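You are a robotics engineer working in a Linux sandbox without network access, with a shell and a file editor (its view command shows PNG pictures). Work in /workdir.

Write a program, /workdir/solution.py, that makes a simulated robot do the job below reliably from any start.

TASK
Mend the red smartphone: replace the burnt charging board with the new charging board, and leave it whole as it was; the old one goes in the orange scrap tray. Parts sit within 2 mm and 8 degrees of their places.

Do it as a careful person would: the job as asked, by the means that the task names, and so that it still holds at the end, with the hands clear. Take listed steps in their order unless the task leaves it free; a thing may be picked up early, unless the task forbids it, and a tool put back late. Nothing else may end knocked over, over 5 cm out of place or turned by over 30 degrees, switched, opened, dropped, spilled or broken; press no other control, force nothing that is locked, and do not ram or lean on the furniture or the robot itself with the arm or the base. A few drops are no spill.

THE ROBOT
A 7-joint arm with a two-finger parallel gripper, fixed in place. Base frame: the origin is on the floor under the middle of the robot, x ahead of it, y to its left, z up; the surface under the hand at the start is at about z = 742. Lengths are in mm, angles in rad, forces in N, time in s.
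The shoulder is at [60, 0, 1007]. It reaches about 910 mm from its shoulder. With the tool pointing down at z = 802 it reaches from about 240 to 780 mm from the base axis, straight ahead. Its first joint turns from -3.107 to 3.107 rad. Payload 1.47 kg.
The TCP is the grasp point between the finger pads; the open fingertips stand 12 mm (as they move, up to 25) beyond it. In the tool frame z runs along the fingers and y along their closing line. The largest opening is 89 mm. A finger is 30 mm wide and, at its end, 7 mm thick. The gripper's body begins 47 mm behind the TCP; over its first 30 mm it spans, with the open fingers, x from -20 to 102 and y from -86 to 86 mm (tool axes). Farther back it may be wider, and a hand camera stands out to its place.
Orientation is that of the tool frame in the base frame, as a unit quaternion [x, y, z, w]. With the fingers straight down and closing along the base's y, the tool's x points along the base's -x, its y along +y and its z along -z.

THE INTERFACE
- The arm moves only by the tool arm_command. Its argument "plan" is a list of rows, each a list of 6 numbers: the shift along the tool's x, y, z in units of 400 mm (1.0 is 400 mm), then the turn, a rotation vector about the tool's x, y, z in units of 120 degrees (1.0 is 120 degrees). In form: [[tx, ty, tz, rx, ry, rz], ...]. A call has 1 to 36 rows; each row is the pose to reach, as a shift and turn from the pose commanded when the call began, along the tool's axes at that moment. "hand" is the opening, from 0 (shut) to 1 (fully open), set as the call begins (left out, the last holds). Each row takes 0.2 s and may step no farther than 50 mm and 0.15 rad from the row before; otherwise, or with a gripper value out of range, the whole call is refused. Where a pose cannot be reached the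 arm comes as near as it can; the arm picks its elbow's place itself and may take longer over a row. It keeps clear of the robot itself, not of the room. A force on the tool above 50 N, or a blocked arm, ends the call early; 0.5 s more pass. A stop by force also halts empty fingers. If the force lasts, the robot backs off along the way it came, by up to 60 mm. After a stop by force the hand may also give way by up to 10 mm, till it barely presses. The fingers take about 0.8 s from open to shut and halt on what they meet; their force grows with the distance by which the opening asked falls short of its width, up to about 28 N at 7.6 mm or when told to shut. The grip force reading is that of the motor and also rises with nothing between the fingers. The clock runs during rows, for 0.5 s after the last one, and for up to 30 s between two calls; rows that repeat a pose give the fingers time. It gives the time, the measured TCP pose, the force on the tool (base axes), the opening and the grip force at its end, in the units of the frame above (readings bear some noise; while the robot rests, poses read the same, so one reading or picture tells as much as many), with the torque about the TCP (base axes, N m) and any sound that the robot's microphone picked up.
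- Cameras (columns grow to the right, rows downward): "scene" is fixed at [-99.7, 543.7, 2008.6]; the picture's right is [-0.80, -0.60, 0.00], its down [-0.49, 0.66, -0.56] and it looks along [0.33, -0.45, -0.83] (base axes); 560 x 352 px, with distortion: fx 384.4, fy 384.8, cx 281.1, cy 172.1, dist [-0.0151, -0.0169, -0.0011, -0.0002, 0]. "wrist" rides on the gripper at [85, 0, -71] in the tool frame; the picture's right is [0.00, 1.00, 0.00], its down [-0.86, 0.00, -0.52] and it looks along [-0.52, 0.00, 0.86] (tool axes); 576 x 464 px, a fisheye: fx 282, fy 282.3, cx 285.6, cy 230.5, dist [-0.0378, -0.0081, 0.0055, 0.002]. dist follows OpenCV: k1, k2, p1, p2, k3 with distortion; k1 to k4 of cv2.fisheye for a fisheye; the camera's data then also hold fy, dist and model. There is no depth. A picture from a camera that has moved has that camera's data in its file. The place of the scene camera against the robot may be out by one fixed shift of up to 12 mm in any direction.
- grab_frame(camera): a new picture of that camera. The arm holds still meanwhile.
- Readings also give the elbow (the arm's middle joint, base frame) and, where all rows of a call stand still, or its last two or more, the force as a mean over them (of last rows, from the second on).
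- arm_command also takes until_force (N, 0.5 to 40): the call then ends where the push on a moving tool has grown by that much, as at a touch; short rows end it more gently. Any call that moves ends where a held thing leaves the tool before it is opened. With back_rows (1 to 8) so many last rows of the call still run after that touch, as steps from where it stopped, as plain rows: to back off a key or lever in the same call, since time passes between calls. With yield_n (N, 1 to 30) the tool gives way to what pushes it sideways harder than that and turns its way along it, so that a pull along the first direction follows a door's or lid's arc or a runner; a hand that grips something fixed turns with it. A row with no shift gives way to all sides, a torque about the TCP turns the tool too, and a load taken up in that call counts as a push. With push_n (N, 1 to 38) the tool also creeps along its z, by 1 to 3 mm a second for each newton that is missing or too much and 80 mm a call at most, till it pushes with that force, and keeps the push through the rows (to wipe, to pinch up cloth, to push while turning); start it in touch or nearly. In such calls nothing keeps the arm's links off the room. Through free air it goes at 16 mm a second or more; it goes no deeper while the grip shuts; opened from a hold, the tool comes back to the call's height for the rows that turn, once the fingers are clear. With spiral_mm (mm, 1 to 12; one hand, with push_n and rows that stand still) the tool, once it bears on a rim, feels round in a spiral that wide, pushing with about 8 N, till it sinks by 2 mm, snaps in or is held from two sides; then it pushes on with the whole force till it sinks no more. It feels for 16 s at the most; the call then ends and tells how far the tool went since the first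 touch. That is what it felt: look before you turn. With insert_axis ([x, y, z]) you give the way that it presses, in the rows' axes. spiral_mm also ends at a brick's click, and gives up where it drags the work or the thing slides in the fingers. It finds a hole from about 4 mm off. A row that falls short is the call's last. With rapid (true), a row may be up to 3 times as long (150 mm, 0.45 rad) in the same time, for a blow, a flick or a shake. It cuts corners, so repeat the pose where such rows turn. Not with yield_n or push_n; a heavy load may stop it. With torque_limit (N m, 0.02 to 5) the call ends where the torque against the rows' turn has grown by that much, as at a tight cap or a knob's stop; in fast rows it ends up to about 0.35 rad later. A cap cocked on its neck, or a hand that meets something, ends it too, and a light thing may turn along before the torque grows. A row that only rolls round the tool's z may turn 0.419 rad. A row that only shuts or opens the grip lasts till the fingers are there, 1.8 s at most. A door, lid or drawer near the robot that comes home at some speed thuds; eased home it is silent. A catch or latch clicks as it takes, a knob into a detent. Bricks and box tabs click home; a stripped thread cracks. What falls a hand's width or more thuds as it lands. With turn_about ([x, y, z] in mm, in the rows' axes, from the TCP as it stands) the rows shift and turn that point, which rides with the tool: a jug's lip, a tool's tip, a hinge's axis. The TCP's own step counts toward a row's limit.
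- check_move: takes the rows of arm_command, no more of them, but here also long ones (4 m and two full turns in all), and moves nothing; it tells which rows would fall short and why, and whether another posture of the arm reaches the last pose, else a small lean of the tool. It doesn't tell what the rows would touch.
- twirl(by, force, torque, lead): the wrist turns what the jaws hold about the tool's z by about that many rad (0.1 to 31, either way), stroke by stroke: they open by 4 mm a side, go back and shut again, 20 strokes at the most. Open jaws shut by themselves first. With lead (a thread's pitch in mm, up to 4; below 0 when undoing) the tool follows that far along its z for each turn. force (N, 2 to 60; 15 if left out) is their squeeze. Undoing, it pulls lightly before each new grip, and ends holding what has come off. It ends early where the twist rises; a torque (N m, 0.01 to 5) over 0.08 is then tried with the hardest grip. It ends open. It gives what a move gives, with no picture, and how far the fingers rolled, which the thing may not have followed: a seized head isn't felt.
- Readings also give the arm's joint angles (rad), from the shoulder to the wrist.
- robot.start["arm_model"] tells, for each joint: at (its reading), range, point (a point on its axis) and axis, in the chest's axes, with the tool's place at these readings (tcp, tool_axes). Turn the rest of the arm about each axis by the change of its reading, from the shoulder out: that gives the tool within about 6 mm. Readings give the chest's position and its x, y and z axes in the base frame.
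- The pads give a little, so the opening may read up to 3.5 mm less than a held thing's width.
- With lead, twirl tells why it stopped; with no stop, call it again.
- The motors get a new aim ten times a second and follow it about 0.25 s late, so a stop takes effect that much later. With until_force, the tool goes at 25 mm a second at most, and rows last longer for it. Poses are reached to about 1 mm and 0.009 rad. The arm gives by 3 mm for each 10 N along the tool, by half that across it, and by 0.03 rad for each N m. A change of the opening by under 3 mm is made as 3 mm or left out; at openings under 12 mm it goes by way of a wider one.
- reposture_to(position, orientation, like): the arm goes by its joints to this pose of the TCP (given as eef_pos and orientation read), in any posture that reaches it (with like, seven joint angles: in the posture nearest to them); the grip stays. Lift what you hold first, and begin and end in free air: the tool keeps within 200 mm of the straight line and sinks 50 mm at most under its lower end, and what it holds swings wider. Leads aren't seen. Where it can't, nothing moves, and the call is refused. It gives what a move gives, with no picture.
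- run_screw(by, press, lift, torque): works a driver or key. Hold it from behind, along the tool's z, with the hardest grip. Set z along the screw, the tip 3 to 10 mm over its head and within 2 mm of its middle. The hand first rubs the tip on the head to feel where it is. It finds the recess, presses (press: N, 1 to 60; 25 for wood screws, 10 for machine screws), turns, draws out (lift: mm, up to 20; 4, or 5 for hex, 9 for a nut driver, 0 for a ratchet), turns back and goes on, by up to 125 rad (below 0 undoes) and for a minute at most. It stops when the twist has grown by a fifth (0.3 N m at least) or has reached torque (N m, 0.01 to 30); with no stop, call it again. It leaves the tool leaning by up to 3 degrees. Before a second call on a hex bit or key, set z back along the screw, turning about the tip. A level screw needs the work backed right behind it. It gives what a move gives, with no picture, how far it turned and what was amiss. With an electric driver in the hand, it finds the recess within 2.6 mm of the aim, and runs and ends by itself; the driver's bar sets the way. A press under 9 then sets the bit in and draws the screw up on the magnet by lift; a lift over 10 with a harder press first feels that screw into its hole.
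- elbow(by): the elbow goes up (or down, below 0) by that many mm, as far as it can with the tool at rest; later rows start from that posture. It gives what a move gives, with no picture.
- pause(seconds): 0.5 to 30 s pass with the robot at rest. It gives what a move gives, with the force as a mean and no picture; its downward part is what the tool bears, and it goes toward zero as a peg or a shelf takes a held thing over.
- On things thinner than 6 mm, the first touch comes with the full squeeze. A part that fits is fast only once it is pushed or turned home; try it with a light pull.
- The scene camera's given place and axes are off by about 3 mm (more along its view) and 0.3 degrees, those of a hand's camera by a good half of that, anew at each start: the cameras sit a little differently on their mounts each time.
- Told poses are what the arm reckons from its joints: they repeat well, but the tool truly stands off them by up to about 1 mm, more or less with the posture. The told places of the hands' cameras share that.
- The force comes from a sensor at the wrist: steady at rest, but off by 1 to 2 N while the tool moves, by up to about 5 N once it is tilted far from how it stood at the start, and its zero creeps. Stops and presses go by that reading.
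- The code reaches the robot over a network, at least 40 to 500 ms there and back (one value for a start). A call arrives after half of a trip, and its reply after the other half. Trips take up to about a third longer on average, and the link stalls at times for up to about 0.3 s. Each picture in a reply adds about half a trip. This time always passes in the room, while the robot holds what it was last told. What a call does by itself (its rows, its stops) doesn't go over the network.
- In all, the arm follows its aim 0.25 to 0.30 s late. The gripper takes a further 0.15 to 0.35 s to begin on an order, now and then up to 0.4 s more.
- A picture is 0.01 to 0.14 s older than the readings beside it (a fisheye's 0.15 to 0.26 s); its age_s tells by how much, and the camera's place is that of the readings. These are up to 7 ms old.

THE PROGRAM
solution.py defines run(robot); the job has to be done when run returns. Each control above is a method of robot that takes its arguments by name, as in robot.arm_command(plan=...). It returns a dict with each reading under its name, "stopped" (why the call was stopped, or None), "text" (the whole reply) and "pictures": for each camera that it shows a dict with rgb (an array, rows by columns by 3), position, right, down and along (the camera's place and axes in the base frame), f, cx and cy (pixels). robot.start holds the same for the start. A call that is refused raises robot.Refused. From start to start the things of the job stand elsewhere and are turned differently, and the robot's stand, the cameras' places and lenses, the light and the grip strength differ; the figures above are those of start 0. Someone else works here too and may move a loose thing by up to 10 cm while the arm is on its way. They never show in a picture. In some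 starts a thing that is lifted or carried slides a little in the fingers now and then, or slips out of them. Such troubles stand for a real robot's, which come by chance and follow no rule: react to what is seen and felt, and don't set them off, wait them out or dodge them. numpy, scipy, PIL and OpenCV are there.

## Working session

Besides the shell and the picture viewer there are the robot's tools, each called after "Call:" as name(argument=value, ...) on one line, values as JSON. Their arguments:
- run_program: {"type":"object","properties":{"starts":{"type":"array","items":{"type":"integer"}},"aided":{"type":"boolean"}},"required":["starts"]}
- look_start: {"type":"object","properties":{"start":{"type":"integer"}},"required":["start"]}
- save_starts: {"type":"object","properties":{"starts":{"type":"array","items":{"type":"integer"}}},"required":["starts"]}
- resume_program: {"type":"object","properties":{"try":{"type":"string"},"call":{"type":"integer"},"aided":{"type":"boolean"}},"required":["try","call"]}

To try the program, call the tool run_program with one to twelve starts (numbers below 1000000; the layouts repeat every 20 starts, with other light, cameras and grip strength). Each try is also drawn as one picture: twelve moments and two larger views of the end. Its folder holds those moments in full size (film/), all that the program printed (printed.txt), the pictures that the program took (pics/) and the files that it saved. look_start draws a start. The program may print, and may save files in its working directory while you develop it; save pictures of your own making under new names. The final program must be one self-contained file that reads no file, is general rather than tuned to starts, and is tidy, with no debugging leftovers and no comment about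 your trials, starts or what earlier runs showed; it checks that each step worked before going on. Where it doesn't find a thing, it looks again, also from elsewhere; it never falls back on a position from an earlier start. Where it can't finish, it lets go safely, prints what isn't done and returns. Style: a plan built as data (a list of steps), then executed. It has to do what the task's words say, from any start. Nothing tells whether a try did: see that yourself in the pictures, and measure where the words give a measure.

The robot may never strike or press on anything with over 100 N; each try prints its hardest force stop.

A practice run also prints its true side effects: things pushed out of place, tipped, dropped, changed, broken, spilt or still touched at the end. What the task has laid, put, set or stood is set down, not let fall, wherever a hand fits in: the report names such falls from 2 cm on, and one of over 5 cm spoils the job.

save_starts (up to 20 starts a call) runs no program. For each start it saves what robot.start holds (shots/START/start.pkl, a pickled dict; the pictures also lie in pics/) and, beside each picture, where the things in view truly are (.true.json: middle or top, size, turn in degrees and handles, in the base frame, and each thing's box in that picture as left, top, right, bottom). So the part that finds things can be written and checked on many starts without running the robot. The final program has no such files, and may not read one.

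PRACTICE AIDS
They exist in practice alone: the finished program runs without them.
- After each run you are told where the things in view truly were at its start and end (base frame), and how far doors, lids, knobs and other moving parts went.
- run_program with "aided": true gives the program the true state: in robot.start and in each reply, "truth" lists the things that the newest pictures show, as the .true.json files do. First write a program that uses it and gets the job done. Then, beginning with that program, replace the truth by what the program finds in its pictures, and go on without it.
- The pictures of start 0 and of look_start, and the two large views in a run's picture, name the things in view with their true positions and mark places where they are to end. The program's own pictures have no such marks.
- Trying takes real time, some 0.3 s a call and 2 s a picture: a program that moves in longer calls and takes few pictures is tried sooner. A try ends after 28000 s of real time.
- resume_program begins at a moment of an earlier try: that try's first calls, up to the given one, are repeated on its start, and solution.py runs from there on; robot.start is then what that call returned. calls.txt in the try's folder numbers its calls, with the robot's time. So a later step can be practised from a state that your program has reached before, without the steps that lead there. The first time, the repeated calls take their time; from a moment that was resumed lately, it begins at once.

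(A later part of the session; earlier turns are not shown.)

```bash
cd /workdir && sed -n 1100,1618p solution.py
```

```text
def tool_for(pose, grip, span):
    """The TCP's pose at which the shut fingers hold a part in that grip."""
    return pose @ grip @ DOWN @ frame(z=-finger_reach(span))


def shut_on(bench, part, pose, span, slack=1.5):
    """Shuts the fingers with their full squeeze, and tells whether they hold something of the part's width."""
    arm = bench.arm
    arm.jaws(span - 9)
    if abs(arm.width - span) > slack:
        return False
    part.held, part.seated, arm.load = inv(arm.pose) @ pose, False, arm.width
    return True


def let_go(bench, part):
    arm = bench.arm
    part.pose, part.held = arm.pose @ part.held, None
    arm.jaws(arm.width + 7)
    arm.drive(raised(arm.aim, 12), step=4)


def take_out(bench, part):
    """Grips a part in the phone just above the fences round it, and draws it off its catch."""
    arm = bench.arm
    part.pose = level(part.pose, bench.mat + part.seat[2, 3])
    tool = tool_for(part.pose, part.grip, part.span)
    bench.travel(tool, opening=part.span + 8)
    arm.move(raised(tool, 8))
    rise = 0.0
    for _ in range(3):
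        arm.settle(raised(tool, rise))
        if shut_on(bench, part, part.pose, part.span):
            part.square, part.spot = False, None
            arm.drive(raised(arm.aim, 18), step=1.5 if part.snaps else 3)
            return
        rise += 0.6 if arm.width > part.span else -0.5  # they met the fence, or they passed over the part
        arm.jaws(part.span + 8)
    raise Trouble("the fingers find no hold on it")


def lies_flat(bench, part):
    return part.pose[2, 3] < bench.mat + TRAY_FLOOR + 0.3 and lean(part.pose) < 1


def stances(part):
    """Frames in a part's middle for fingers that close across it, upright or leaning as it does, and their misfits."""
    axes, middle = part.pose[:3, :3].T, (part.pose @ part.shape.middle)[:3, 3]
    for index, across in enumerate(axes):
        along = min(np.delete(axes, index, axis=0), key=lambda axis: abs(axis[2]))
        flat = np.cross((0, 0, 1), along)
        flat *= np.copysign(1 / norm(flat), flat @ across)
        for share in (0.0, 0.4, 0.7, 1.0) if abs(across[2]) > 0.1 else (1.0,):
            x, y, rise = flat + share * (across - flat)
            stance = frame(*middle, np.degrees(np.arctan2(-x, y)), roll=np.degrees(np.arctan2(rise, np.hypot(x, y))))
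            if abs(across[2]) < 0.75 and lean(stance) < 32:
                for pitch in (0, -10, 10):
                    yield stance @ frame(pitch=pitch), 2 * norm(stance[:3, 1] - across) + 0.1 * abs(pitch)


def finger_points(span, opening):
    """Points under and behind the fingers on their way from an opening to a span, in the frame of their tips."""
    gap, lift = (opening - span) / 2, finger_reach(span) - finger_reach(opening)
    profile = [(-1, 0), (1.5, 0), (4, 0), (gap + 4, lift), (gap + 6.5, lift + 1), (gap + 11, 12), (gap + 18, 24)]
    return np.array([(x, side * (span / 2 + y), z) for x in range(-15, 16, 3) for side in (-1, 1) for y, z in profile])


def any_grips(bench, part, clutter):
    """The ways in which the fingers can take a part as it lies; those that reckon with no clutter count for less."""
    floor_at, hull = bench.relief(part, 1.0, clutter), carry(part.pose, part.shape.hull())
    for (stance, misfit), shift in product(stances(part), range(-60, 61, 3)):
        points = carry(inv(stance), hull)
        x, y, z = points[abs(points[:, 0] - shift) < 15].T
        if len(x) == 0 or np.ptp(y) > FULL_OPENING - 10:
            continue
        span = np.ptp(y)
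        opening = span + (6 if lean(part.pose) % 179.5 < 0.5 else 9)
        # From the top of its lower flank the fingers go down as far as they are free, but little below the part.
        top = min(z[y < y.min() + 0.7].max(), z[y > y.max() - 0.7].max())
        depths = np.arange(0, top - z.min() + 3, 0.4)
        tips = stance @ frame(shift, y.min() + span / 2, top) @ twist(np.outer(depths, [0, 0, -1, 0, 0, 0]))
        fingers = carry(tips, finger_points(span, opening))
        last = np.cumprod(np.all(fingers[..., 2] > floor_at(fingers) - 0.3, axis=1)).sum() - 1
        if last < 0 or depths[last] < LEAST_HOLD:
            continue
        tool, depth = bench.either_way(tool_for(tips[last], np.eye(4), span)), depths[last]
        hold = min(depth, 4.4) + 0.2 * min(depth, 8) + 0.12 * min(np.ptp(x), 16)
        flaws = misfit + 0.02 * (abs(shift) + lean(stance)) + 0.5 * (abs(span - part.span) > 1) + 2.5 * (clutter == 0)
        if tool is not None:
            yield Grip(tool, span, opening, depth, hold - flaws)


def feel_down(bench, part, tool, opening, beyond):
    """Advances the fingers to a pose at a part, or a little beyond it; tells whether they touched something."""
    arm = bench.arm
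    back = finger_reach(opening) + 5 - carry(inv(tool) @ part.pose, part.shape.corners)[:, 2].min()
    start = tool @ frame(z=-back)
    bench.travel(start, start[2, 3] - bench.mat + 35, opening=opening)
    arm.lower(arm.aim[2, 3] - start[2, 3])
    return arm.touched or arm.touch(back + beyond, along_fingers=True)


def take_squarely(bench, part):
    """Takes a part that lies flat in the grip that its seat needs; tells whether the fingers had room."""
    arm, tool = bench.arm, bench.either_way(tool_for(part.pose, part.grip, part.span))
    if tool is None:
        return False
    feel_down(bench, part, tool, part.span + 5, part.grip[2, 3] + 3)
    rise = arm.lowest - part.pose[2, 3]
    if rise > 1.2:
        return False
    arm.settle(raised(tool, rise))
    if not shut_on(bench, part, raised(part.pose, rise), part.span):
        raise Trouble("the fingers missed it")
    return True


def take_anyhow(bench, part):
    """Tries the best grips that have not failed yet, until the fingers get deep enough; tells whether they did."""
    arm, grips = bench.arm, [*any_grips(bench, part, CLUTTER), *any_grips(bench, part, 0)]

    def promise(grip):
        return grip.merit - sum(max(0.0, 3 - norm(offset(tool, grip.tool)[:3]) / 8)
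                                for tool in part.tried if abs(tool[:3, 1] @ grip.tool[:3, 1]) > 0.8)

    for _ in range(4):
        grip = max(grips, key=promise, default=None)
        if grip is None or promise(grip) < 1.8:
            break
        part.tried.append(grip.tool)
        if feel_down(bench, part, grip.tool, grip.opening, 0):
            arm.drive(raised(arm.pose, 0.7 * (finger_reach(grip.span) - finger_reach(grip.opening)) + 0.2))
        if grip.depth + offset(grip.tool, arm.pose)[2] > LEAST_HOLD:
            if not shut_on(bench, part, part.pose, grip.span, 5.0):
                raise Trouble("the fingers missed it")
            return True
    return False


def draw_clear(bench, part):
    """Slides a part a little way into the open, under the tips of the shut fingers."""
    arm, floor_at = bench.arm, bench.relief(part, 1.0, CLUTTER)
    hull, middle = carry(part.pose, part.shape.hull()), frame(*(part.pose @ part.shape.middle)[:3, 3])
    around = grid(level(part.pose), *(part.shape.half + 8), 3)

    def unevenness(shift):
        return sum(abs(floor_at(around + share * shift) - hull[:, 2].min()).sum() for share in (0.3, 0.6, 1.0))

    shift = min((frame(yaw=turn)[:3, 0] * 22 for turn in range(0, 360, 20)), key=unevenness)
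    if bench.in_tray(middle):
        shift = offset(middle, bench.tray)[:3] * [1, 1, 0]
    for turn in (0, 45, -45, 90):
        # Only the trailing end of the fingertips bears on the part, so that they keep off what it lies against.
        tips = middle @ frame(yaw=np.degrees(np.arctan2(shift[1], shift[0])) + turn)
        tips = tips @ frame(11 + 0.15 * part.shape.half.min())
        top = hull[inside(hull, tips, (16, 8)), 2].max()
        tool = bench.either_way(tool_for(at_height(tips, top), np.eye(4), 0))
        if tool is not None and feel_down(bench, part, tool, 0, 5) and arm.lowest < top + 4:
            arm.slide(frame(*shift) @ arm.aim)
            part.pose = frame(*shift) @ part.pose
            return


def pick_up(bench, part):
    """Takes a loose part from where it was last seen; where the fingers have no room, it is drawn clear instead."""
    square = lies_flat(bench, part) and take_squarely(bench, part)
    if not (square or take_anyhow(bench, part)):
        draw_clear(bench, part)
        raise Trouble("the fingers had no room round it")
    part.square, part.tried = square, []
    bench.arm.drive(raised(bench.arm.aim, 15), step=4)
    if not square:
        bench.travel(level(bench.arm.aim) @ DOWN)


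# ---------------------------------------------------------------- setting down

def set_down(bench, part, pose, leeway):
    """Lowers the held part until it bears and lets go; gives False if it bears too high."""
    arm = bench.arm
    tool = pose @ inv(part.held)
    arm.move(at_height(tool, arm.aim[2, 3]))
    arm.lower(arm.aim[2, 3] - tool[2, 3] - 8)
    arm.touch(arm.aim[2, 3] - tool[2, 3] + 6)
    if arm.pose[2, 3] > tool[2, 3] + leeway:
        return False
    arm.ease()
    let_go(bench, part)
    if lean(part.pose) < 45:
        part.pose = level(part.pose, bench.mat + (TRAY_FLOOR if bench.in_tray(pose) else 0.0))
    return True


def resting_pose(bench, part, place):
    """The pose at which the held part meets a place, with the lean that it has in the hand."""
    now = bench.arm.aim @ part.held
    pose = frame(yaw=heading(place) - heading(now)) @ now
    pose[:3, 3] = place[:3, 3] + (0, 0, pose[2, 3] - carry(pose, part.shape.corners)[:, 2].min())
    return pose


def lay_aside(bench, part, suits=lambda spot: True):
    """Sets the held part down on a bare spot of the mat."""
    def in_reach(spot):
        tool = resting_pose(bench, part, spot) @ inv(part.held)
        return reachable(tool) and bench.clear(tool) and suits(spot)

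    for attempt in range(6):
        spot = bench.free_spot(part, in_reach)
        pose = resting_pose(bench, part, spot)
        bench.travel(pose @ inv(part.held))
        bench.look()
        if bench.has_room(part, spot):
            if set_down(bench, part, pose, 5.0 + 3 * attempt):
                bench.find(part)
                return
            bench.free[norm(bench.cells - spot[:3, 3], axis=-1) < 25] = False
    raise Trouble("it can't be set down")


def scrap(bench, part):
    """Sets the held part down in the tray; if it can be, in the middle and with the fingers along the tray."""
    arm = bench.arm
    bench.find_tray()
    tools = (bench.either_way(bench.tray @ frame(shift, 0, 28, 90 + turn) @ DOWN)
             for turn in (0, 20, -20, 45, -45, 70, -70, 90) for shift in (0, -8, 8))
    tool = next((tool for tool in tools if tool is not None), None)
    if tool is None:
        raise Trouble("the tray is out of reach")
    turn = heading(tool) - heading(arm.aim)
    pose = resting_pose(bench, part, frame(*tool[:2, 3], bench.mat + TRAY_FLOOR, heading(arm.aim @ part.held) + turn))
    bench.travel(pose @ inv(part.held))
    if not set_down(bench, part, pose, 10.0):
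        raise Trouble("the way into the tray is blocked")
    if not is_scrapped(bench, part):
        raise Trouble("it is not in the tray")


def is_scrapped(bench, part):
    """Looks whether the part lies down in the tray."""
    bench.find_tray()
    bench.find(part)
    corners = carry(part.pose, part.shape.corners)
    return inside(corners, bench.tray, TRAY.half).all() and corners[:, 2].mean() < bench.mat + TRAY_FLOOR + 10


# ---------------------------------------------------------------- turning over

def swing(part, pose):
    """For a part at a pose: a frame that points the way it will tip, and the hand's poses to take and to stand it."""
    way = max((level(pose @ part.grip, pose[2, 3]) @ frame(yaw=turn) for turn in (0, 180)),
              key=lambda way: abs(wrap(heading(way) - bearing(way))))
    way[:3, 3] = pose[:3, 3]
    length = 2 * abs(part.grip[:2, 0]) @ part.shape.half
    # A corner of the pads takes the part so near its edge that the other edge will reach down to the mat.
    corner = way @ frame(length / 2 - np.clip(length - 15, 2.5, 8))
    take = tool_for(corner, frame(pitch=60) @ frame(-15), part.span)
    stand = tool_for(way, frame(yaw=180, pitch=-32) @ frame(15), part.span)
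    return way, take, stand


def can_swing(bench, part, pose):
    """Whether the leaning hand has room there, between the part and the robot."""
    way, take, stand = swing(part, pose)
    under_hand = np.vstack([grid(way @ frame(x), half_x, half_y, 10).reshape(-1, 3)
                            for x, half_x, half_y in ((62, 70, 80), (-26, 20, 20))])
    return (abs(wrap(heading(way) - bearing(way))) > 125 and norm((pose[:3, 3] - SHOULDER)[:2]) > 530
            and all(reachable(tool) and bench.clear(tool) for tool in (take, stand))
            and pusher(bench, way @ frame(-25, 0, 10, 180)) is not None
            and not inside(under_hand, bench.jig, CLOSED_JIG.half).any()
            and not inside(under_hand, bench.tray, TRAY.half + 5).any())


def stand_on_edge(bench, part):
    """Takes an overturned part with the hand leaning far back, and sets it down with the hand leaning forward."""
    arm = bench.arm
    way, take, stand = swing(part, level(part.pose, bench.mat))
    bench.travel(way @ DOWN, opening=part.span + 8)
    bench.travel(take)
    arm.lower(arm.lowest - bench.mat - 10)
    if not arm.touch(14) or arm.lowest > bench.mat + 1.5:
        raise Trouble("the leaning hand has no room")
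    arm.settle(raised(take, arm.lowest - bench.mat + 0.2))
    if not shut_on(bench, part, part.pose, part.span):
        raise Trouble("the fingers missed it")
    bench.travel(way @ DOWN)
    bench.travel(way @ frame(yaw=180) @ DOWN)
    bench.travel(stand)
    arm.touch(arm.lowest - bench.mat + 3)
    arm.ease()
    let_go(bench, part)


def pusher(bench, facing):
    """The hand's pose with the shut fingers ahead of a frame, for pushing back along its x; or None."""
    tools = (bench.either_way(tool_for(facing @ tips, np.eye(4), 0)) for tips in (frame(24), frame(16, yaw=90)))
    return next((tool for tool in tools if tool is not None), None)


def tip_over(bench, part):
    """Pushes a part that stands on edge over onto its back."""
    arm, corners, (x, y, _) = bench.arm, carry(part.pose, part.shape.corners), part.pose[:3, 2]
    facing = frame(*corners.mean(axis=0)[:2], bench.mat + np.ptp(corners[:, 2]) - 5, np.degrees(np.arctan2(y, x)))
    tool = pusher(bench, facing)
    if tool is not None:
        bench.travel(tool, opening=0)
        arm.lower(arm.aim[2, 3] - tool[2, 3])
        arm.drive(facing @ frame(-26) @ inv(facing) @ tool, step=3, until_force=5)
        part.pose = level(facing @ frame(-12), bench.mat)


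def turn_over(bench, part):
    """Lays the held part in the open and brings its face up; it has to be taken anew after that."""
    overturned = lean(bench.arm.aim @ part.held) > 135
    errors = [frame(x, y, 0, x) for x, y in product((-3, 3), repeat=2)] if overturned else []
    lay_aside(bench, part, lambda spot: all(can_swing(bench, part, spot @ error) for error in errors))
    if lean(part.pose) > 135 and can_swing(bench, part, level(part.pose, bench.mat)):
        stand_on_edge(bench, part)
    if 45 < lean(part.pose) < 135:
        tip_over(bench, part)
    raise Trouble("it lay the wrong way up")


# ---------------------------------------------------------------- putting back

def slide_in_hand(bench, part):
    """How far a picture shows the held part to have slid along the pads."""
    view = bench.look()
    seen = fit([view], part.shape, view.tool @ part.held, (3.5, 1.0, 0), (0, 0, 1), GREY)
    return offset(view.tool, seen)[0] - part.held[0, 3]


def feel_in(arm, tool, gap):
    """Lowers the held part with a light push, and circles until it is within that gap of its depth."""
    pushed = pressing(tool, 1.2)
    arm.drive(pushed, rest=2)
    for yaw in (0.0, 0.7, -0.7):
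        for radius in (0.8, 1.4):
            if arm.pose[2, 3] - tool[2, 3] < gap:
                return True
            ring = [frame(radius * np.cos(turn), radius * np.sin(turn)) @ pushed @ frame(yaw=yaw)
                    for turn in np.radians(np.arange(0, 361, 30))]
            arm.drive(*ring, pushed, rest=2)
    return arm.pose[2, 3] - tool[2, 3] < gap


def push_home(arm, idle, most):
    """Pushes straight down, step by step, until the catch takes or gives way, or the push is that hard."""
    for _ in range(20):
        push, height = arm.force - idle, arm.pose[2, 3]
        if arm.latched or push[2] > most:
            break
        arm.drive(frame(0.08 * push[0], 0.08 * push[1]) @ pressing(arm.aim, 2.0), rest=2)
        if height - arm.pose[2, 3] > 0.55 and arm.load is not None:
            break
    arm.ease()


def press_on(bench, part):
    """Presses a part home with the tips of the shut fingers."""
    arm = bench.arm
    tool = bench.jig @ part.seat @ frame(z=part.shape.height + finger_reach(0)) @ DOWN
    bench.travel(tool, opening=0)
    arm.settle(raised(tool, 7), upright=0.6)
    idle = arm.force
    if arm.touch(10) and arm.pose[2, 3] < tool[2, 3] + 3:
        push_home(arm, idle, 40)
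    bench.travel(tool, opening=part.span + 8)


def refit(bench, part):
    """Puts the held part into its seat; if that fails, the part is laid aside to be taken anew."""
    arm = bench.arm
    seat = bench.jig @ part.seat
    if part.square:
        # Shutting has centred the part between the fingers and turned it square to them.
        held = inv(tool_for(np.eye(4), part.grip, part.span))
        held = min((held, frame(yaw=180) @ held), key=lambda pose: norm(offset(pose, part.held)[3:]))
        held[[0, 2], 3] = part.held[[0, 2], 3]
        part.held, tool = held, seat @ inv(held)
        bench.travel(tool)
        arm.settle(raised(tool, 9), upright=0.6)
        if abs(slide_in_hand(bench, part)) < 1.5:
            arm.sounds, idle = "", arm.force
            if feel_in(arm, tool, 2.4 if part.snaps else 0.85):
                push_home(arm, idle, 30 if part.snaps else 0)
                let_go(bench, part)
                part.pose = seat
                if part.snaps and not arm.latched:
                    press_on(bench, part)
                bench.find(part)
                if part.seated and (arm.latched or not part.snaps):
                    return
                raise Trouble("it does not sit in its place")
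            arm.drive(raised(tool, 12), step=3)
    lay_aside(bench, part)
    raise Trouble("it has to be taken anew")


# ---------------------------------------------------------------- the job

def recover(bench, part):
    """After a mishap: gets the hand up and clear, and notes where a lost part should be sought."""
    arm = bench.arm
    if part.held is not None and arm.load is None:
        pose, seat = arm.pose @ part.held, bench.jig @ part.seat
        part.pose, part.held = seat if within(pose, seat, 4) else level(pose, bench.mat), None
    if part.held is None:
        part.seated = False
        arm.jaws(arm.width + 8)
    bench.travel(arm.aim)
    if lean(arm.aim @ DOWN) > 10:
        bench.travel(level(arm.aim) @ DOWN)


def check_beneath(bench, part):
    """Makes sure that a loose part which this one will cover is still in its place."""
    beneath = bench.parts.get(part.covers)
    if beneath and not beneath.snaps and lies_flat(bench, part):
        bench.find(beneath)
        if not beneath.seated:
            put_in(bench, beneath)
            bench.find(part)


def move_part(bench, part, deliver):
    """Takes a part and delivers it; after a mishap it is sought and taken anew."""
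    part.before = bench.look_over()
    for attempt in range(14):
        try:
            if attempt:
                recover(bench, part)
            if part.held is None:
                if deliver is scrap and not part.seated and is_scrapped(bench, part):
                    return
                if deliver is not scrap and not part.seated:
                    bench.find(part)
                if attempt and deliver is refit:
                    check_beneath(bench, part)
                (take_out if bench.at_seat(part, 5, 10) else pick_up)(bench, part)
            face_up = lean(bench.arm.aim @ part.held) < 45
            (deliver if face_up or deliver is scrap else turn_over)(bench, part)
            if deliver is scrap or lean(part.pose) < 45:
                return
        except Lost:
            raise
        except Trouble as trouble:
            print(f"The {part.name}: {trouble}.")
    raise Trouble(f"the {part.name} could not be moved")


def survey(bench, new_board):
    bench.find_jig()
    bench.find(new_board)
    bench.find_tray()


def keep_room_for(bench, part):
    part.spot = bench.free_spot(part)


def take_off(bench, part):
    move_part(bench, part, lay_aside)


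def throw_out(bench, part):
    move_part(bench, part, scrap)


def put_in(bench, part):
    move_part(bench, part, refit)


def stand_clear(bench):
    """Sets down what is still held, and raises the empty hand."""
    part = bench.in_hand
    if part:
        try:
            lay_aside(bench, part)
        except Trouble:
            bench.arm.touch(60)
    if bench.in_hand:
        let_go(bench, part)
    if bench.jig is not None:
        bench.travel(bench.arm.aim, 150)


PLAN = [(survey, "new board"),
        (take_off, "battery cover"),
        (keep_room_for, "battery"),
        (take_off, "bottom cover"),
        (take_off, "battery"),
        (take_off, "speaker"),
        (throw_out, "burnt board"),
        (put_in, "new board"),
        (put_in, "speaker"),
        (put_in, "battery"),
        (put_in, "bottom cover"),
        (put_in, "battery cover"),
        (throw_out, "burnt board")]  # does nothing while the board is still in the tray


def run(robot):
    bench = Bench(robot)
    for index, (action, name) in enumerate(PLAN):
        try:
            action(bench, bench.parts[name])
        except Trouble as trouble:
            left = "; ".join(f"{step.__name__.replace('_', ' ')}: {thing}" for step, thing in PLAN[index:])
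            print(f"Stopped, since {trouble}. Not done: {left}.")
            break
    else:
        print("The phone is whole again with the new charging board, and the burnt one lies in the scrap tray.")
    try:
        stand_clear(bench)
    except Trouble as trouble:
        print(f"The hand could not be raised: {trouble}.")
```

```bash
cd /workdir && python3 - <<'E'
import glob,cv2,numpy as np
fs=sorted(glob.glob('runs/038_start214/pics/*_wrist.png'))
sel=[f for f in fs if int(f.split('/')[-1][:3])>=240]
ims=[]
for f in sel[:24]:
    im=cv2.imread(f)[40:360,120:460]
    im=cv2.resize(im,(272,256))
    cv2.putText(im,f.split('/')[-1][:3],(4,16),0,0.6,(0,255,255),2)
    ims.append(im)
while len(ims)%6: ims.append(np.zeros_like(ims[0]))
cv2.imwrite('/tmp/m214.png',np.vstack([np.hstack(ims[i:i+6]) for i in range(0,len(ims),6)]))
E
```

```text
(no output)
```

View /tmp/m214.png

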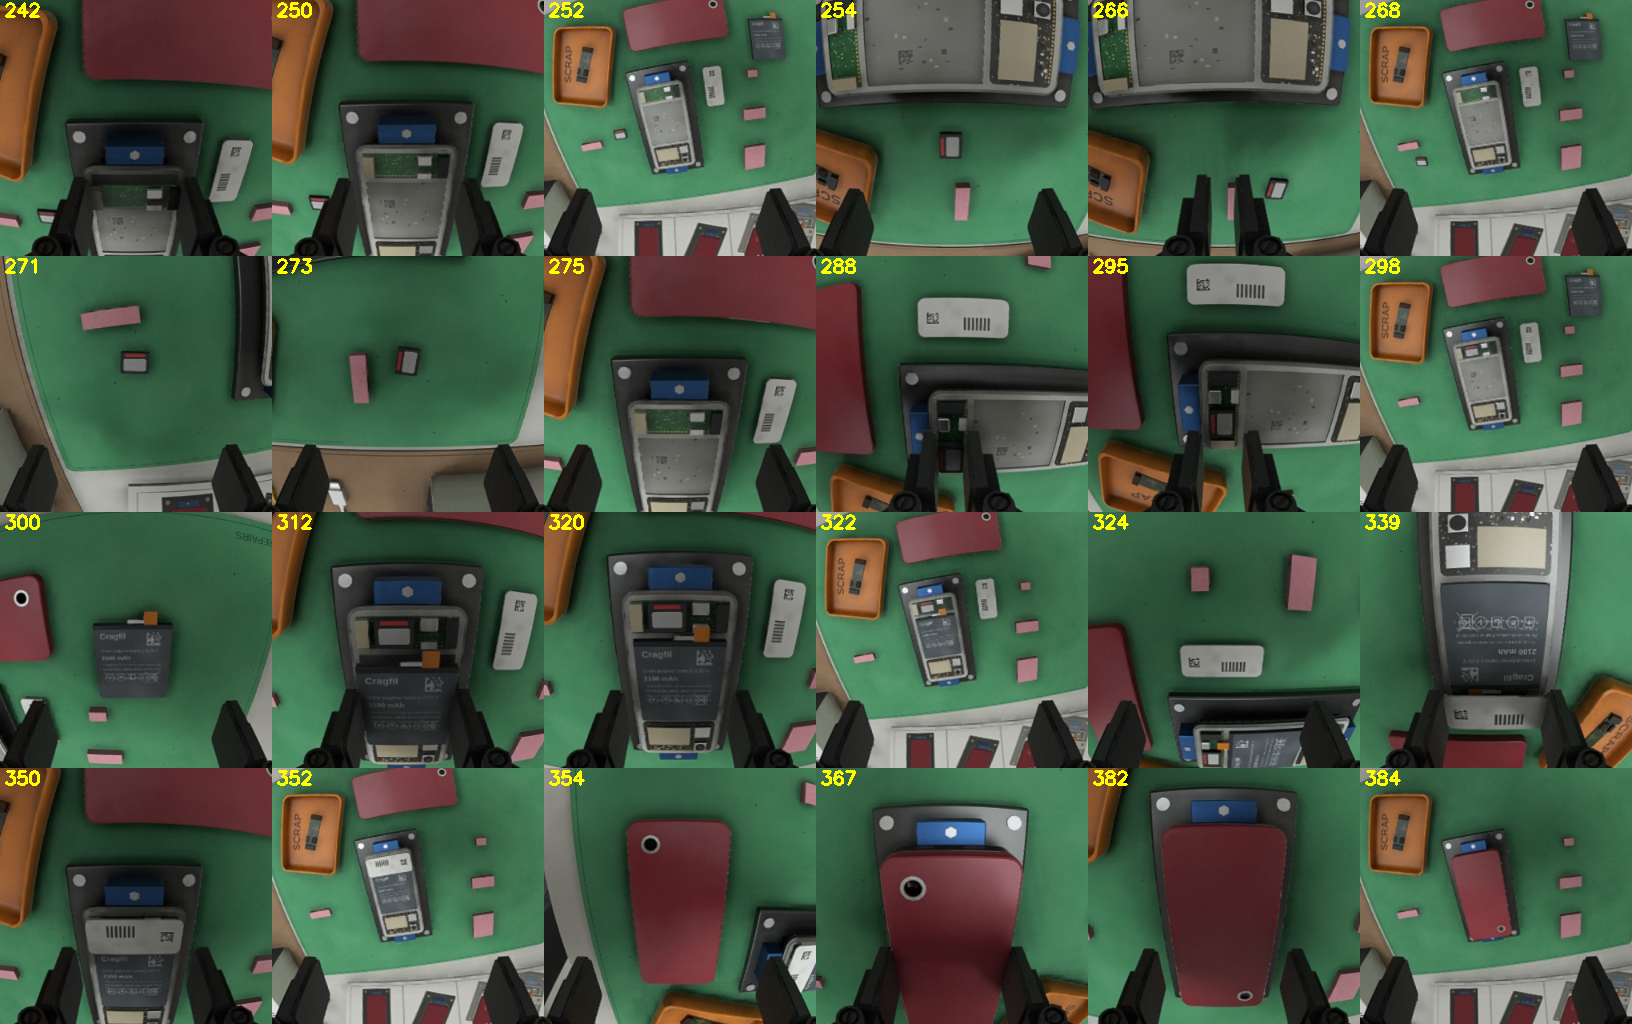

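Call:
run_program(starts=[206,207,209,210,212,216,217,218,231,234,236,245])

```text
start 206: the program ran to its end; ended at 673 s after 330 calls; force stops 0; side effects: none; picture: runs/039_start206/film.png
truly, at the start (base frame, mm): new charging board middle [496.0, 310.0, 744.0], turned -127.0 degrees; battery cover middle [570.0, 450.0, 769.0], turned -90.0 degrees; orange scrap tray top [434.0, 506.0, 746.0], turned 100.0 degrees; red plug middle [400.0, 194.0, 748.0], turned 0.0 degrees; yellow plug middle [448.0, 194.0, 748.0], turned 0.0 degrees; black plug middle [496.0, 194.0, 748.0], turned 0.0 degrees; white plug middle [544.0, 192.0, 746.0], turned 0.0 degrees
truly, at the end (base frame, mm): battery cover middle [570.0, 450.0, 769.0], turned -90.0 degrees; burnt charging board middle [433.0, 505.0, 748.0], turned -80.0 degrees; orange scrap tray top [434.0, 506.0, 746.0], turned 100.0 degrees; scrap tray middle [434.0, 506.0, 752.0], turned 100.0 degrees; yellow plug middle [448.0, 194.0, 748.0], turned 0.0 degrees; red plug middle [400.0, 194.0, 748.0], turned 0.0 degrees; black plug middle [496.0, 194.0, 748.0], turned 0.0 degrees; white plug middle [544.0, 192.0, 746.0], turned 0.0 degrees; leaflet middle [871.0, 485.0, 873.0], turned -84.0 degrees
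The battery: it has to be taken anew.
The phone is whole again with the new charging board, and the burnt one lies in the scrap tray.

start 207: the program ran to its end; ended at 463 s after 282 calls; force stops 0; side effects: none; picture: runs/039_start207/film.png
truly, at the start (base frame, mm): new charging board middle [663.0, 246.0, 744.0], turned -105.0 degrees; battery cover middle [620.0, 400.0, 769.0], turned -90.0 degrees; orange scrap tray top [554.0, 269.0, 746.0], turned -99.0 degrees; scrap tray middle [554.0, 269.0, 752.0], turned -99.0 degrees; red plug middle [450.0, 144.0, 748.0], turned 0.0 degrees; yellow plug middle [498.0, 144.0, 748.0], turned 0.0 degrees; black plug middle [546.0, 144.0, 748.0], turned 0.0 degrees; white plug middle [594.0, 142.0, 746.0], turned 0.0 degrees
truly, at the end (base frame, mm): battery cover middle [620.0, 400.0, 769.0], turned -90.0 degrees; burnt charging board middle [553.0, 270.0, 748.0], turned -99.0 degrees; orange scrap tray top [554.0, 269.0, 746.0], turned -99.0 degrees; scrap tray middle [554.0, 269.0, 752.0], turned -99.0 degrees; black plug middle [546.0, 144.0, 748.0], turned 0.0 degrees; white plug middle [594.0, 142.0, 746.0], turned 0.0 degrees; yellow plug middle [498.0, 144.0, 748.0], turned 0.0 degrees; red plug middle [450.0, 144.0, 748.0], turned 0.0 degrees; leaflet middle [889.0, 557.0, 873.0], turned -87.0 degrees
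The phone is whole again with the new charging board, and the burnt one lies in the scrap tray.

start 209: the program ran to its end; ended at 459 s after 284 calls; force stops 0; side effects: none; picture: runs/039_start209/film.png
truly, at the start (base frame, mm): new charging board middle [549.0, 173.0, 744.0], turned -85.0 degrees; battery cover middle [570.0, 350.0, 769.0], turned -90.0 degrees; orange scrap tray top [675.0, 228.0, 746.0], turned 2.0 degrees
truly, at the end (base frame, mm): battery cover middle [570.0, 350.0, 769.0], turned -90.0 degrees; burnt charging board middle [667.0, 230.0, 748.0], turned -178.0 degrees; orange scrap tray top [675.0, 228.0, 746.0], turned 2.0 degrees; scrap tray middle [675.0, 228.0, 752.0], turned 2.0 degrees; black plug middle [496.0, 94.0, 748.0], turned 0.0 degrees; leaflet middle [885.0, 361.0, 873.0], turned -93.0 degrees; yellow plug middle [448.0, 94.0, 748.0], turned 0.0 degrees; red plug middle [400.0, 94.0, 748.0], turned 0.0 degrees; wiring chart middle [926.0, -120.0, 873.0], turned -90.0 degrees
The phone is whole again with the new charging board, and the burnt one lies in the scrap tray.

start 210: the program ran to its end; ended at 512 s after 273 calls; force stops 0; side effects: none; picture: runs/039_start210/film.png
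truly, at the start (base frame, mm): new charging board middle [541.0, 282.0, 744.0], turned -85.0 degrees; battery cover middle [470.0, 400.0, 769.0], turned -90.0 degrees; orange scrap tray top [365.0, 282.0, 746.0], turned -90.0 degrees; scrap tray middle [365.0, 282.0, 752.0], turned -90.0 degrees; red plug middle [300.0, 144.0, 748.0], turned 0.0 degrees; yellow plug middle [348.0, 144.0, 748.0], turned 0.0 degrees; black plug middle [396.0, 144.0, 748.0], turned 0.0 degrees; white plug middle [444.0, 142.0, 746.0], turned 0.0 degrees
truly, at the end (base frame, mm): battery cover middle [470.0, 400.0, 769.0], turned -90.0 degrees; burnt charging board middle [364.0, 284.0, 748.0], turned -90.0 degrees; orange scrap tray top [365.0, 282.0, 746.0], turned -90.0 degrees; scrap tray middle [365.0, 282.0, 752.0], turned -90.0 degrees; black plug middle [396.0, 144.0, 748.0], turned 0.0 degrees; yellow plug middle [348.0, 144.0, 748.0], turned 0.0 degrees; red plug middle [300.0, 144.0, 748.0], turned 0.0 degrees; white plug middle [444.0, 142.0, 746.0], turned 0.0 degrees; leaflet middle [755.0, 460.0, 873.0], turned -89.0 degrees
The phone is whole again with the new charging board, and the burnt one lies in the scrap tray.

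start 212: the program ran to its end; ended at 585 s after 327 calls; force stops 0; side effects: none; picture: runs/039_start212/film.png
truly, at the start (base frame, mm): new charging board middle [551.0, 340.0, 744.0], turned -114.0 degrees; battery cover middle [570.0, 450.0, 769.0], turned -90.0 degrees; orange scrap tray top [465.0, 332.0, 746.0], turned -90.0 degrees; red plug middle [400.0, 194.0, 748.0], turned 0.0 degrees; scrap tray middle [465.0, 332.0, 752.0], turned -90.0 degrees
truly, at the end (base frame, mm): battery cover middle [570.0, 450.0, 769.0], turned -90.0 degrees; burnt charging board middle [463.0, 333.0, 748.0], turned -90.0 degrees; orange scrap tray top [465.0, 332.0, 746.0], turned -90.0 degrees; scrap tray middle [465.0, 332.0, 752.0], turned -90.0 degrees; black plug middle [496.0, 194.0, 748.0], turned 0.0 degrees; yellow plug middle [448.0, 194.0, 748.0], turned 0.0 degrees; red plug middle [400.0, 194.0, 748.0], turned 0.0 degrees; white plug middle [544.0, 192.0, 746.0], turned 0.0 degrees; leaflet middle [872.0, 465.0, 873.0], turned -100.0 degrees
The battery: it slipped out of the fingers.
The battery: it has to be taken anew.
The phone is whole again with the new charging board, and the burnt one lies in the scrap tray.

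start 216: the program ran to its end; ended at 451 s after 286 calls; force stops 0; side effects: none; picture: runs/039_start216/film.png
truly, at the start (base frame, mm): new charging board middle [518.0, 271.0, 744.0], turned -55.0 degrees; battery cover middle [570.0, 400.0, 769.0], turned -90.0 degrees; orange scrap tray top [434.0, 433.0, 746.0], turned 87.0 degrees; red plug middle [400.0, 144.0, 748.0], turned 0.0 degrees; yellow plug middle [448.0, 144.0, 748.0], turned 0.0 degrees; scrap tray middle [434.0, 433.0, 752.0], turned 87.0 degrees; black plug middle [496.0, 144.0, 748.0], turned 0.0 degrees; white plug middle [544.0, 142.0, 746.0], turned 0.0 degrees
truly, at the end (base frame, mm): battery cover middle [570.0, 400.0, 769.0], turned -90.0 degrees; burnt charging board middle [429.0, 432.0, 748.0], turned -99.0 degrees; orange scrap tray top [434.0, 433.0, 746.0], turned 87.0 degrees; scrap tray middle [434.0, 433.0, 752.0], turned 87.0 degrees; yellow plug middle [448.0, 144.0, 748.0], turned 0.0 degrees; red plug middle [400.0, 144.0, 748.0], turned 0.0 degrees; black plug middle [496.0, 144.0, 748.0], turned 0.0 degrees; white plug middle [544.0, 142.0, 746.0], turned 0.0 degrees; leaflet middle [883.0, 396.0, 873.0], turned -81.0 degrees
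The burnt board: it slipped out of the fingers.
The phone is whole again with the new charging board, and the burnt one lies in the scrap tray.

start 217: the program ran to its end; ended at 394 s after 272 calls; force stops 0; side effects: none; picture: runs/039_start217/film.png
truly, at the start (base frame, mm): new charging board middle [561.0, 146.0, 744.0], turned -99.0 degrees; battery cover middle [520.0, 300.0, 769.0], turned -90.0 degrees; scrap tray middle [419.0, 191.0, 752.0], turned -80.0 degrees
truly, at the end (base frame, mm): battery cover middle [520.0, 300.0, 769.0], turned -90.0 degrees; burnt charging board middle [419.0, 189.0, 748.0], turned -80.0 degrees; orange scrap tray top [419.0, 191.0, 746.0], turned -80.0 degrees; scrap tray middle [419.0, 191.0, 752.0], turned -80.0 degrees; black plug middle [446.0, 44.0, 748.0], turned 0.0 degrees; yellow plug middle [398.0, 44.0, 748.0], turned 0.0 degrees; white plug middle [494.0, 42.0, 746.0], turned 0.0 degrees; red plug middle [350.0, 44.0, 748.0], turned 0.0 degrees; leaflet middle [831.0, 307.0, 873.0], turned -99.0 degrees
The phone is whole again with the new charging board, and the burnt one lies in the scrap tray.

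start 218: the program ran to its end; ended at 459 s after 275 calls; force stops 0; side effects: none; picture: runs/039_start218/film.png
truly, at the start (base frame, mm): new charging board middle [530.0, 311.0, 744.0], turned -113.0 degrees; battery cover middle [470.0, 450.0, 769.0], turned -90.0 degrees; orange scrap tray top [365.0, 332.0, 746.0], turned -90.0 degrees; black plug middle [396.0, 194.0, 748.0], turned 0.0 degrees; white plug middle [444.0, 192.0, 746.0], turned 0.0 degrees; yellow plug middle [348.0, 194.0, 748.0], turned 0.0 degrees; red plug middle [300.0, 194.0, 748.0], turned 0.0 degrees; scrap tray middle [365.0, 332.0, 752.0], turned -90.0 degrees
truly, at the end (base frame, mm): battery cover middle [470.0, 450.0, 769.0], turned -90.0 degrees; burnt charging board middle [364.0, 334.0, 748.0], turned -90.0 degrees; orange scrap tray top [365.0, 332.0, 746.0], turned -90.0 degrees; scrap tray middle [365.0, 332.0, 752.0], turned -90.0 degrees; black plug middle [396.0, 194.0, 748.0], turned 0.0 degrees; yellow plug middle [348.0, 194.0, 748.0], turned 0.0 degrees; white plug middle [444.0, 192.0, 746.0], turned 0.0 degrees; red plug middle [300.0, 194.0, 748.0], turned 0.0 degrees; leaflet middle [728.0, 584.0, 873.0], turned -89.0 degrees
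The phone is whole again with the new charging board, and the burnt one lies in the scrap tray.

start 231: the program ran to its end; ended at 557 s after 355 calls; force stops 0; side effects: none; picture: runs/039_start231/film.png
truly, at the start (base frame, mm): new charging board middle [468.0, 189.0, 744.0], turned -84.0 degrees; battery cover middle [470.0, 300.0, 769.0], turned -90.0 degrees; orange scrap tray top [365.0, 182.0, 746.0], turned -90.0 degrees; scrap tray middle [365.0, 182.0, 752.0], turned -90.0 degrees; leaflet middle [746.0, 325.0, 873.0], turned -95.0 degrees; white plug middle [444.0, 42.0, 746.0], turned 0.0 degrees; black plug middle [396.0, 44.0, 748.0], turned 0.0 degrees; yellow plug middle [348.0, 44.0, 748.0], turned 0.0 degrees; red plug middle [300.0, 44.0, 748.0], turned 0.0 degrees
truly, at the end (base frame, mm): battery cover middle [470.0, 300.0, 769.0], turned -90.0 degrees; burnt charging board middle [363.0, 180.0, 748.0], turned -90.0 degrees; orange scrap tray top [365.0, 182.0, 746.0], turned -90.0 degrees; scrap tray middle [365.0, 182.0, 752.0], turned -90.0 degrees; black plug middle [396.0, 44.0, 748.0], turned 0.0 degrees; yellow plug middle [348.0, 44.0, 748.0], turned 0.0 degrees; red plug middle [300.0, 44.0, 748.0], turned 0.0 degrees; white plug middle [444.0, 42.0, 746.0], turned 0.0 degrees; leaflet middle [746.0, 325.0, 873.0], turned -95.0 degrees
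The new board: it has to be taken anew.
The battery cover: the fingers missed it.
The phone is whole again with the new charging board, and the burnt one lies in the scrap tray.

start 234: the program ran to its end; ended at 586 s after 313 calls; force stops 0; side effects: none; picture: runs/039_start234/film.png
truly, at the start (base frame, mm): new charging board middle [568.0, 138.0, 744.0], turned -96.0 degrees; battery cover middle [570.0, 300.0, 769.0], turned -90.0 degrees; orange scrap tray top [461.0, 203.0, 746.0], turned 161.0 degrees; scrap tray middle [461.0, 203.0, 752.0], turned 161.0 degrees; red plug middle [400.0, 44.0, 748.0], turned 0.0 degrees; yellow plug middle [448.0, 44.0, 748.0], turned 0.0 degrees
truly, at the end (base frame, mm): battery cover middle [570.0, 300.0, 769.0], turned -90.0 degrees; burnt charging board middle [461.0, 203.0, 748.0], turned 161.0 degrees; orange scrap tray top [461.0, 203.0, 746.0], turned 161.0 degrees; scrap tray middle [461.0, 203.0, 752.0], turned 161.0 degrees; yellow plug middle [448.0, 44.0, 748.0], turned 0.0 degrees; black plug middle [496.0, 44.0, 748.0], turned 0.0 degrees; red plug middle [400.0, 44.0, 748.0], turned 0.0 degrees; white plug middle [544.0, 42.0, 746.0], turned 0.0 degrees; leaflet middle [858.0, 367.0, 873.0], turned -96.0 degrees
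The new board: it has to be taken anew.
The phone is whole again with the new charging board, and the burnt one lies in the scrap tray.

start 236: the program ran to its end; ended at 373 s after 174 calls; force stops 0; side effects: none; picture: runs/039_start236/film.png
truly, at the start (base frame, mm): new charging board middle [518.0, 271.0, 744.0], turned -55.0 degrees; battery cover middle [570.0, 400.0, 769.0], turned -90.0 degrees; orange scrap tray top [434.0, 433.0, 746.0], turned 87.0 degrees; yellow plug middle [448.0, 144.0, 748.0], turned 0.0 degrees; black plug middle [496.0, 144.0, 748.0], turned 0.0 degrees; red plug middle [400.0, 144.0, 748.0], turned 0.0 degrees; white plug middle [544.0, 142.0, 746.0], turned 0.0 degrees; scrap tray middle [434.0, 433.0, 752.0], turned 87.0 degrees
truly, at the end (base frame, mm): new charging board middle [560.0, 203.0, 744.0], turned -57.0 degrees; used battery middle [644.0, 306.0, 744.0], turned -90.0 degrees; ringer speaker middle [552.0, 323.0, 744.0], turned -90.0 degrees; bottom cover middle [536.0, 469.0, 744.0], turned -180.0 degrees; battery cover middle [428.0, 294.0, 746.0], turned 0.0 degrees; burnt charging board middle [433.0, 433.0, 748.0], turned -93.0 degrees; orange scrap tray top [434.0, 433.0, 746.0], turned 87.0 degrees; white plug middle [544.0, 142.0, 746.0], turned 0.0 degrees; black plug middle [496.0, 144.0, 748.0], turned 0.0 degrees; yellow plug middle [448.0, 144.0, 748.0], turned 0.0 degrees; red plug middle [400.0, 144.0, 748.0], turned 0.0 degrees; scrap tray middle [434.0, 433.0, 752.0], turned 87.0 degrees; leaflet middle [883.0, 396.0, 873.0], turned -81.0 degrees; wiring chart middle [926.0, -70.0, 873.0], turned -90.0 degrees
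Stopped, since the new board is nowhere to be seen. Not done: put in: new board; put in: speaker; put in: battery; put in: bottom cover; put in: battery cover; throw out: burnt board.

start 245: the program ran to its end; ended at 433 s after 288 calls; force stops 0; side effects: none; picture: runs/039_start245/film.png
truly, at the start (base frame, mm): battery cover middle [570.0, 350.0, 769.0], turned -90.0 degrees; orange scrap tray top [465.0, 232.0, 746.0], turned -90.0 degrees
truly, at the end (base frame, mm): battery cover middle [570.0, 350.0, 769.0], turned -90.0 degrees; burnt charging board middle [464.0, 231.0, 748.0], turned -90.0 degrees; orange scrap tray top [465.0, 232.0, 746.0], turned -90.0 degrees; scrap tray middle [465.0, 232.0, 752.0], turned -90.0 degrees; black plug middle [496.0, 94.0, 748.0], turned 0.0 degrees; yellow plug middle [448.0, 94.0, 748.0], turned 0.0 degrees; red plug middle [400.0, 94.0, 748.0], turned 0.0 degrees; white plug middle [544.0, 92.0, 746.0], turned 0.0 degrees; leaflet middle [844.0, 443.0, 873.0], turned -88.0 degrees
The phone is whole again with the new charging board, and the burnt one lies in the scrap tray.
```

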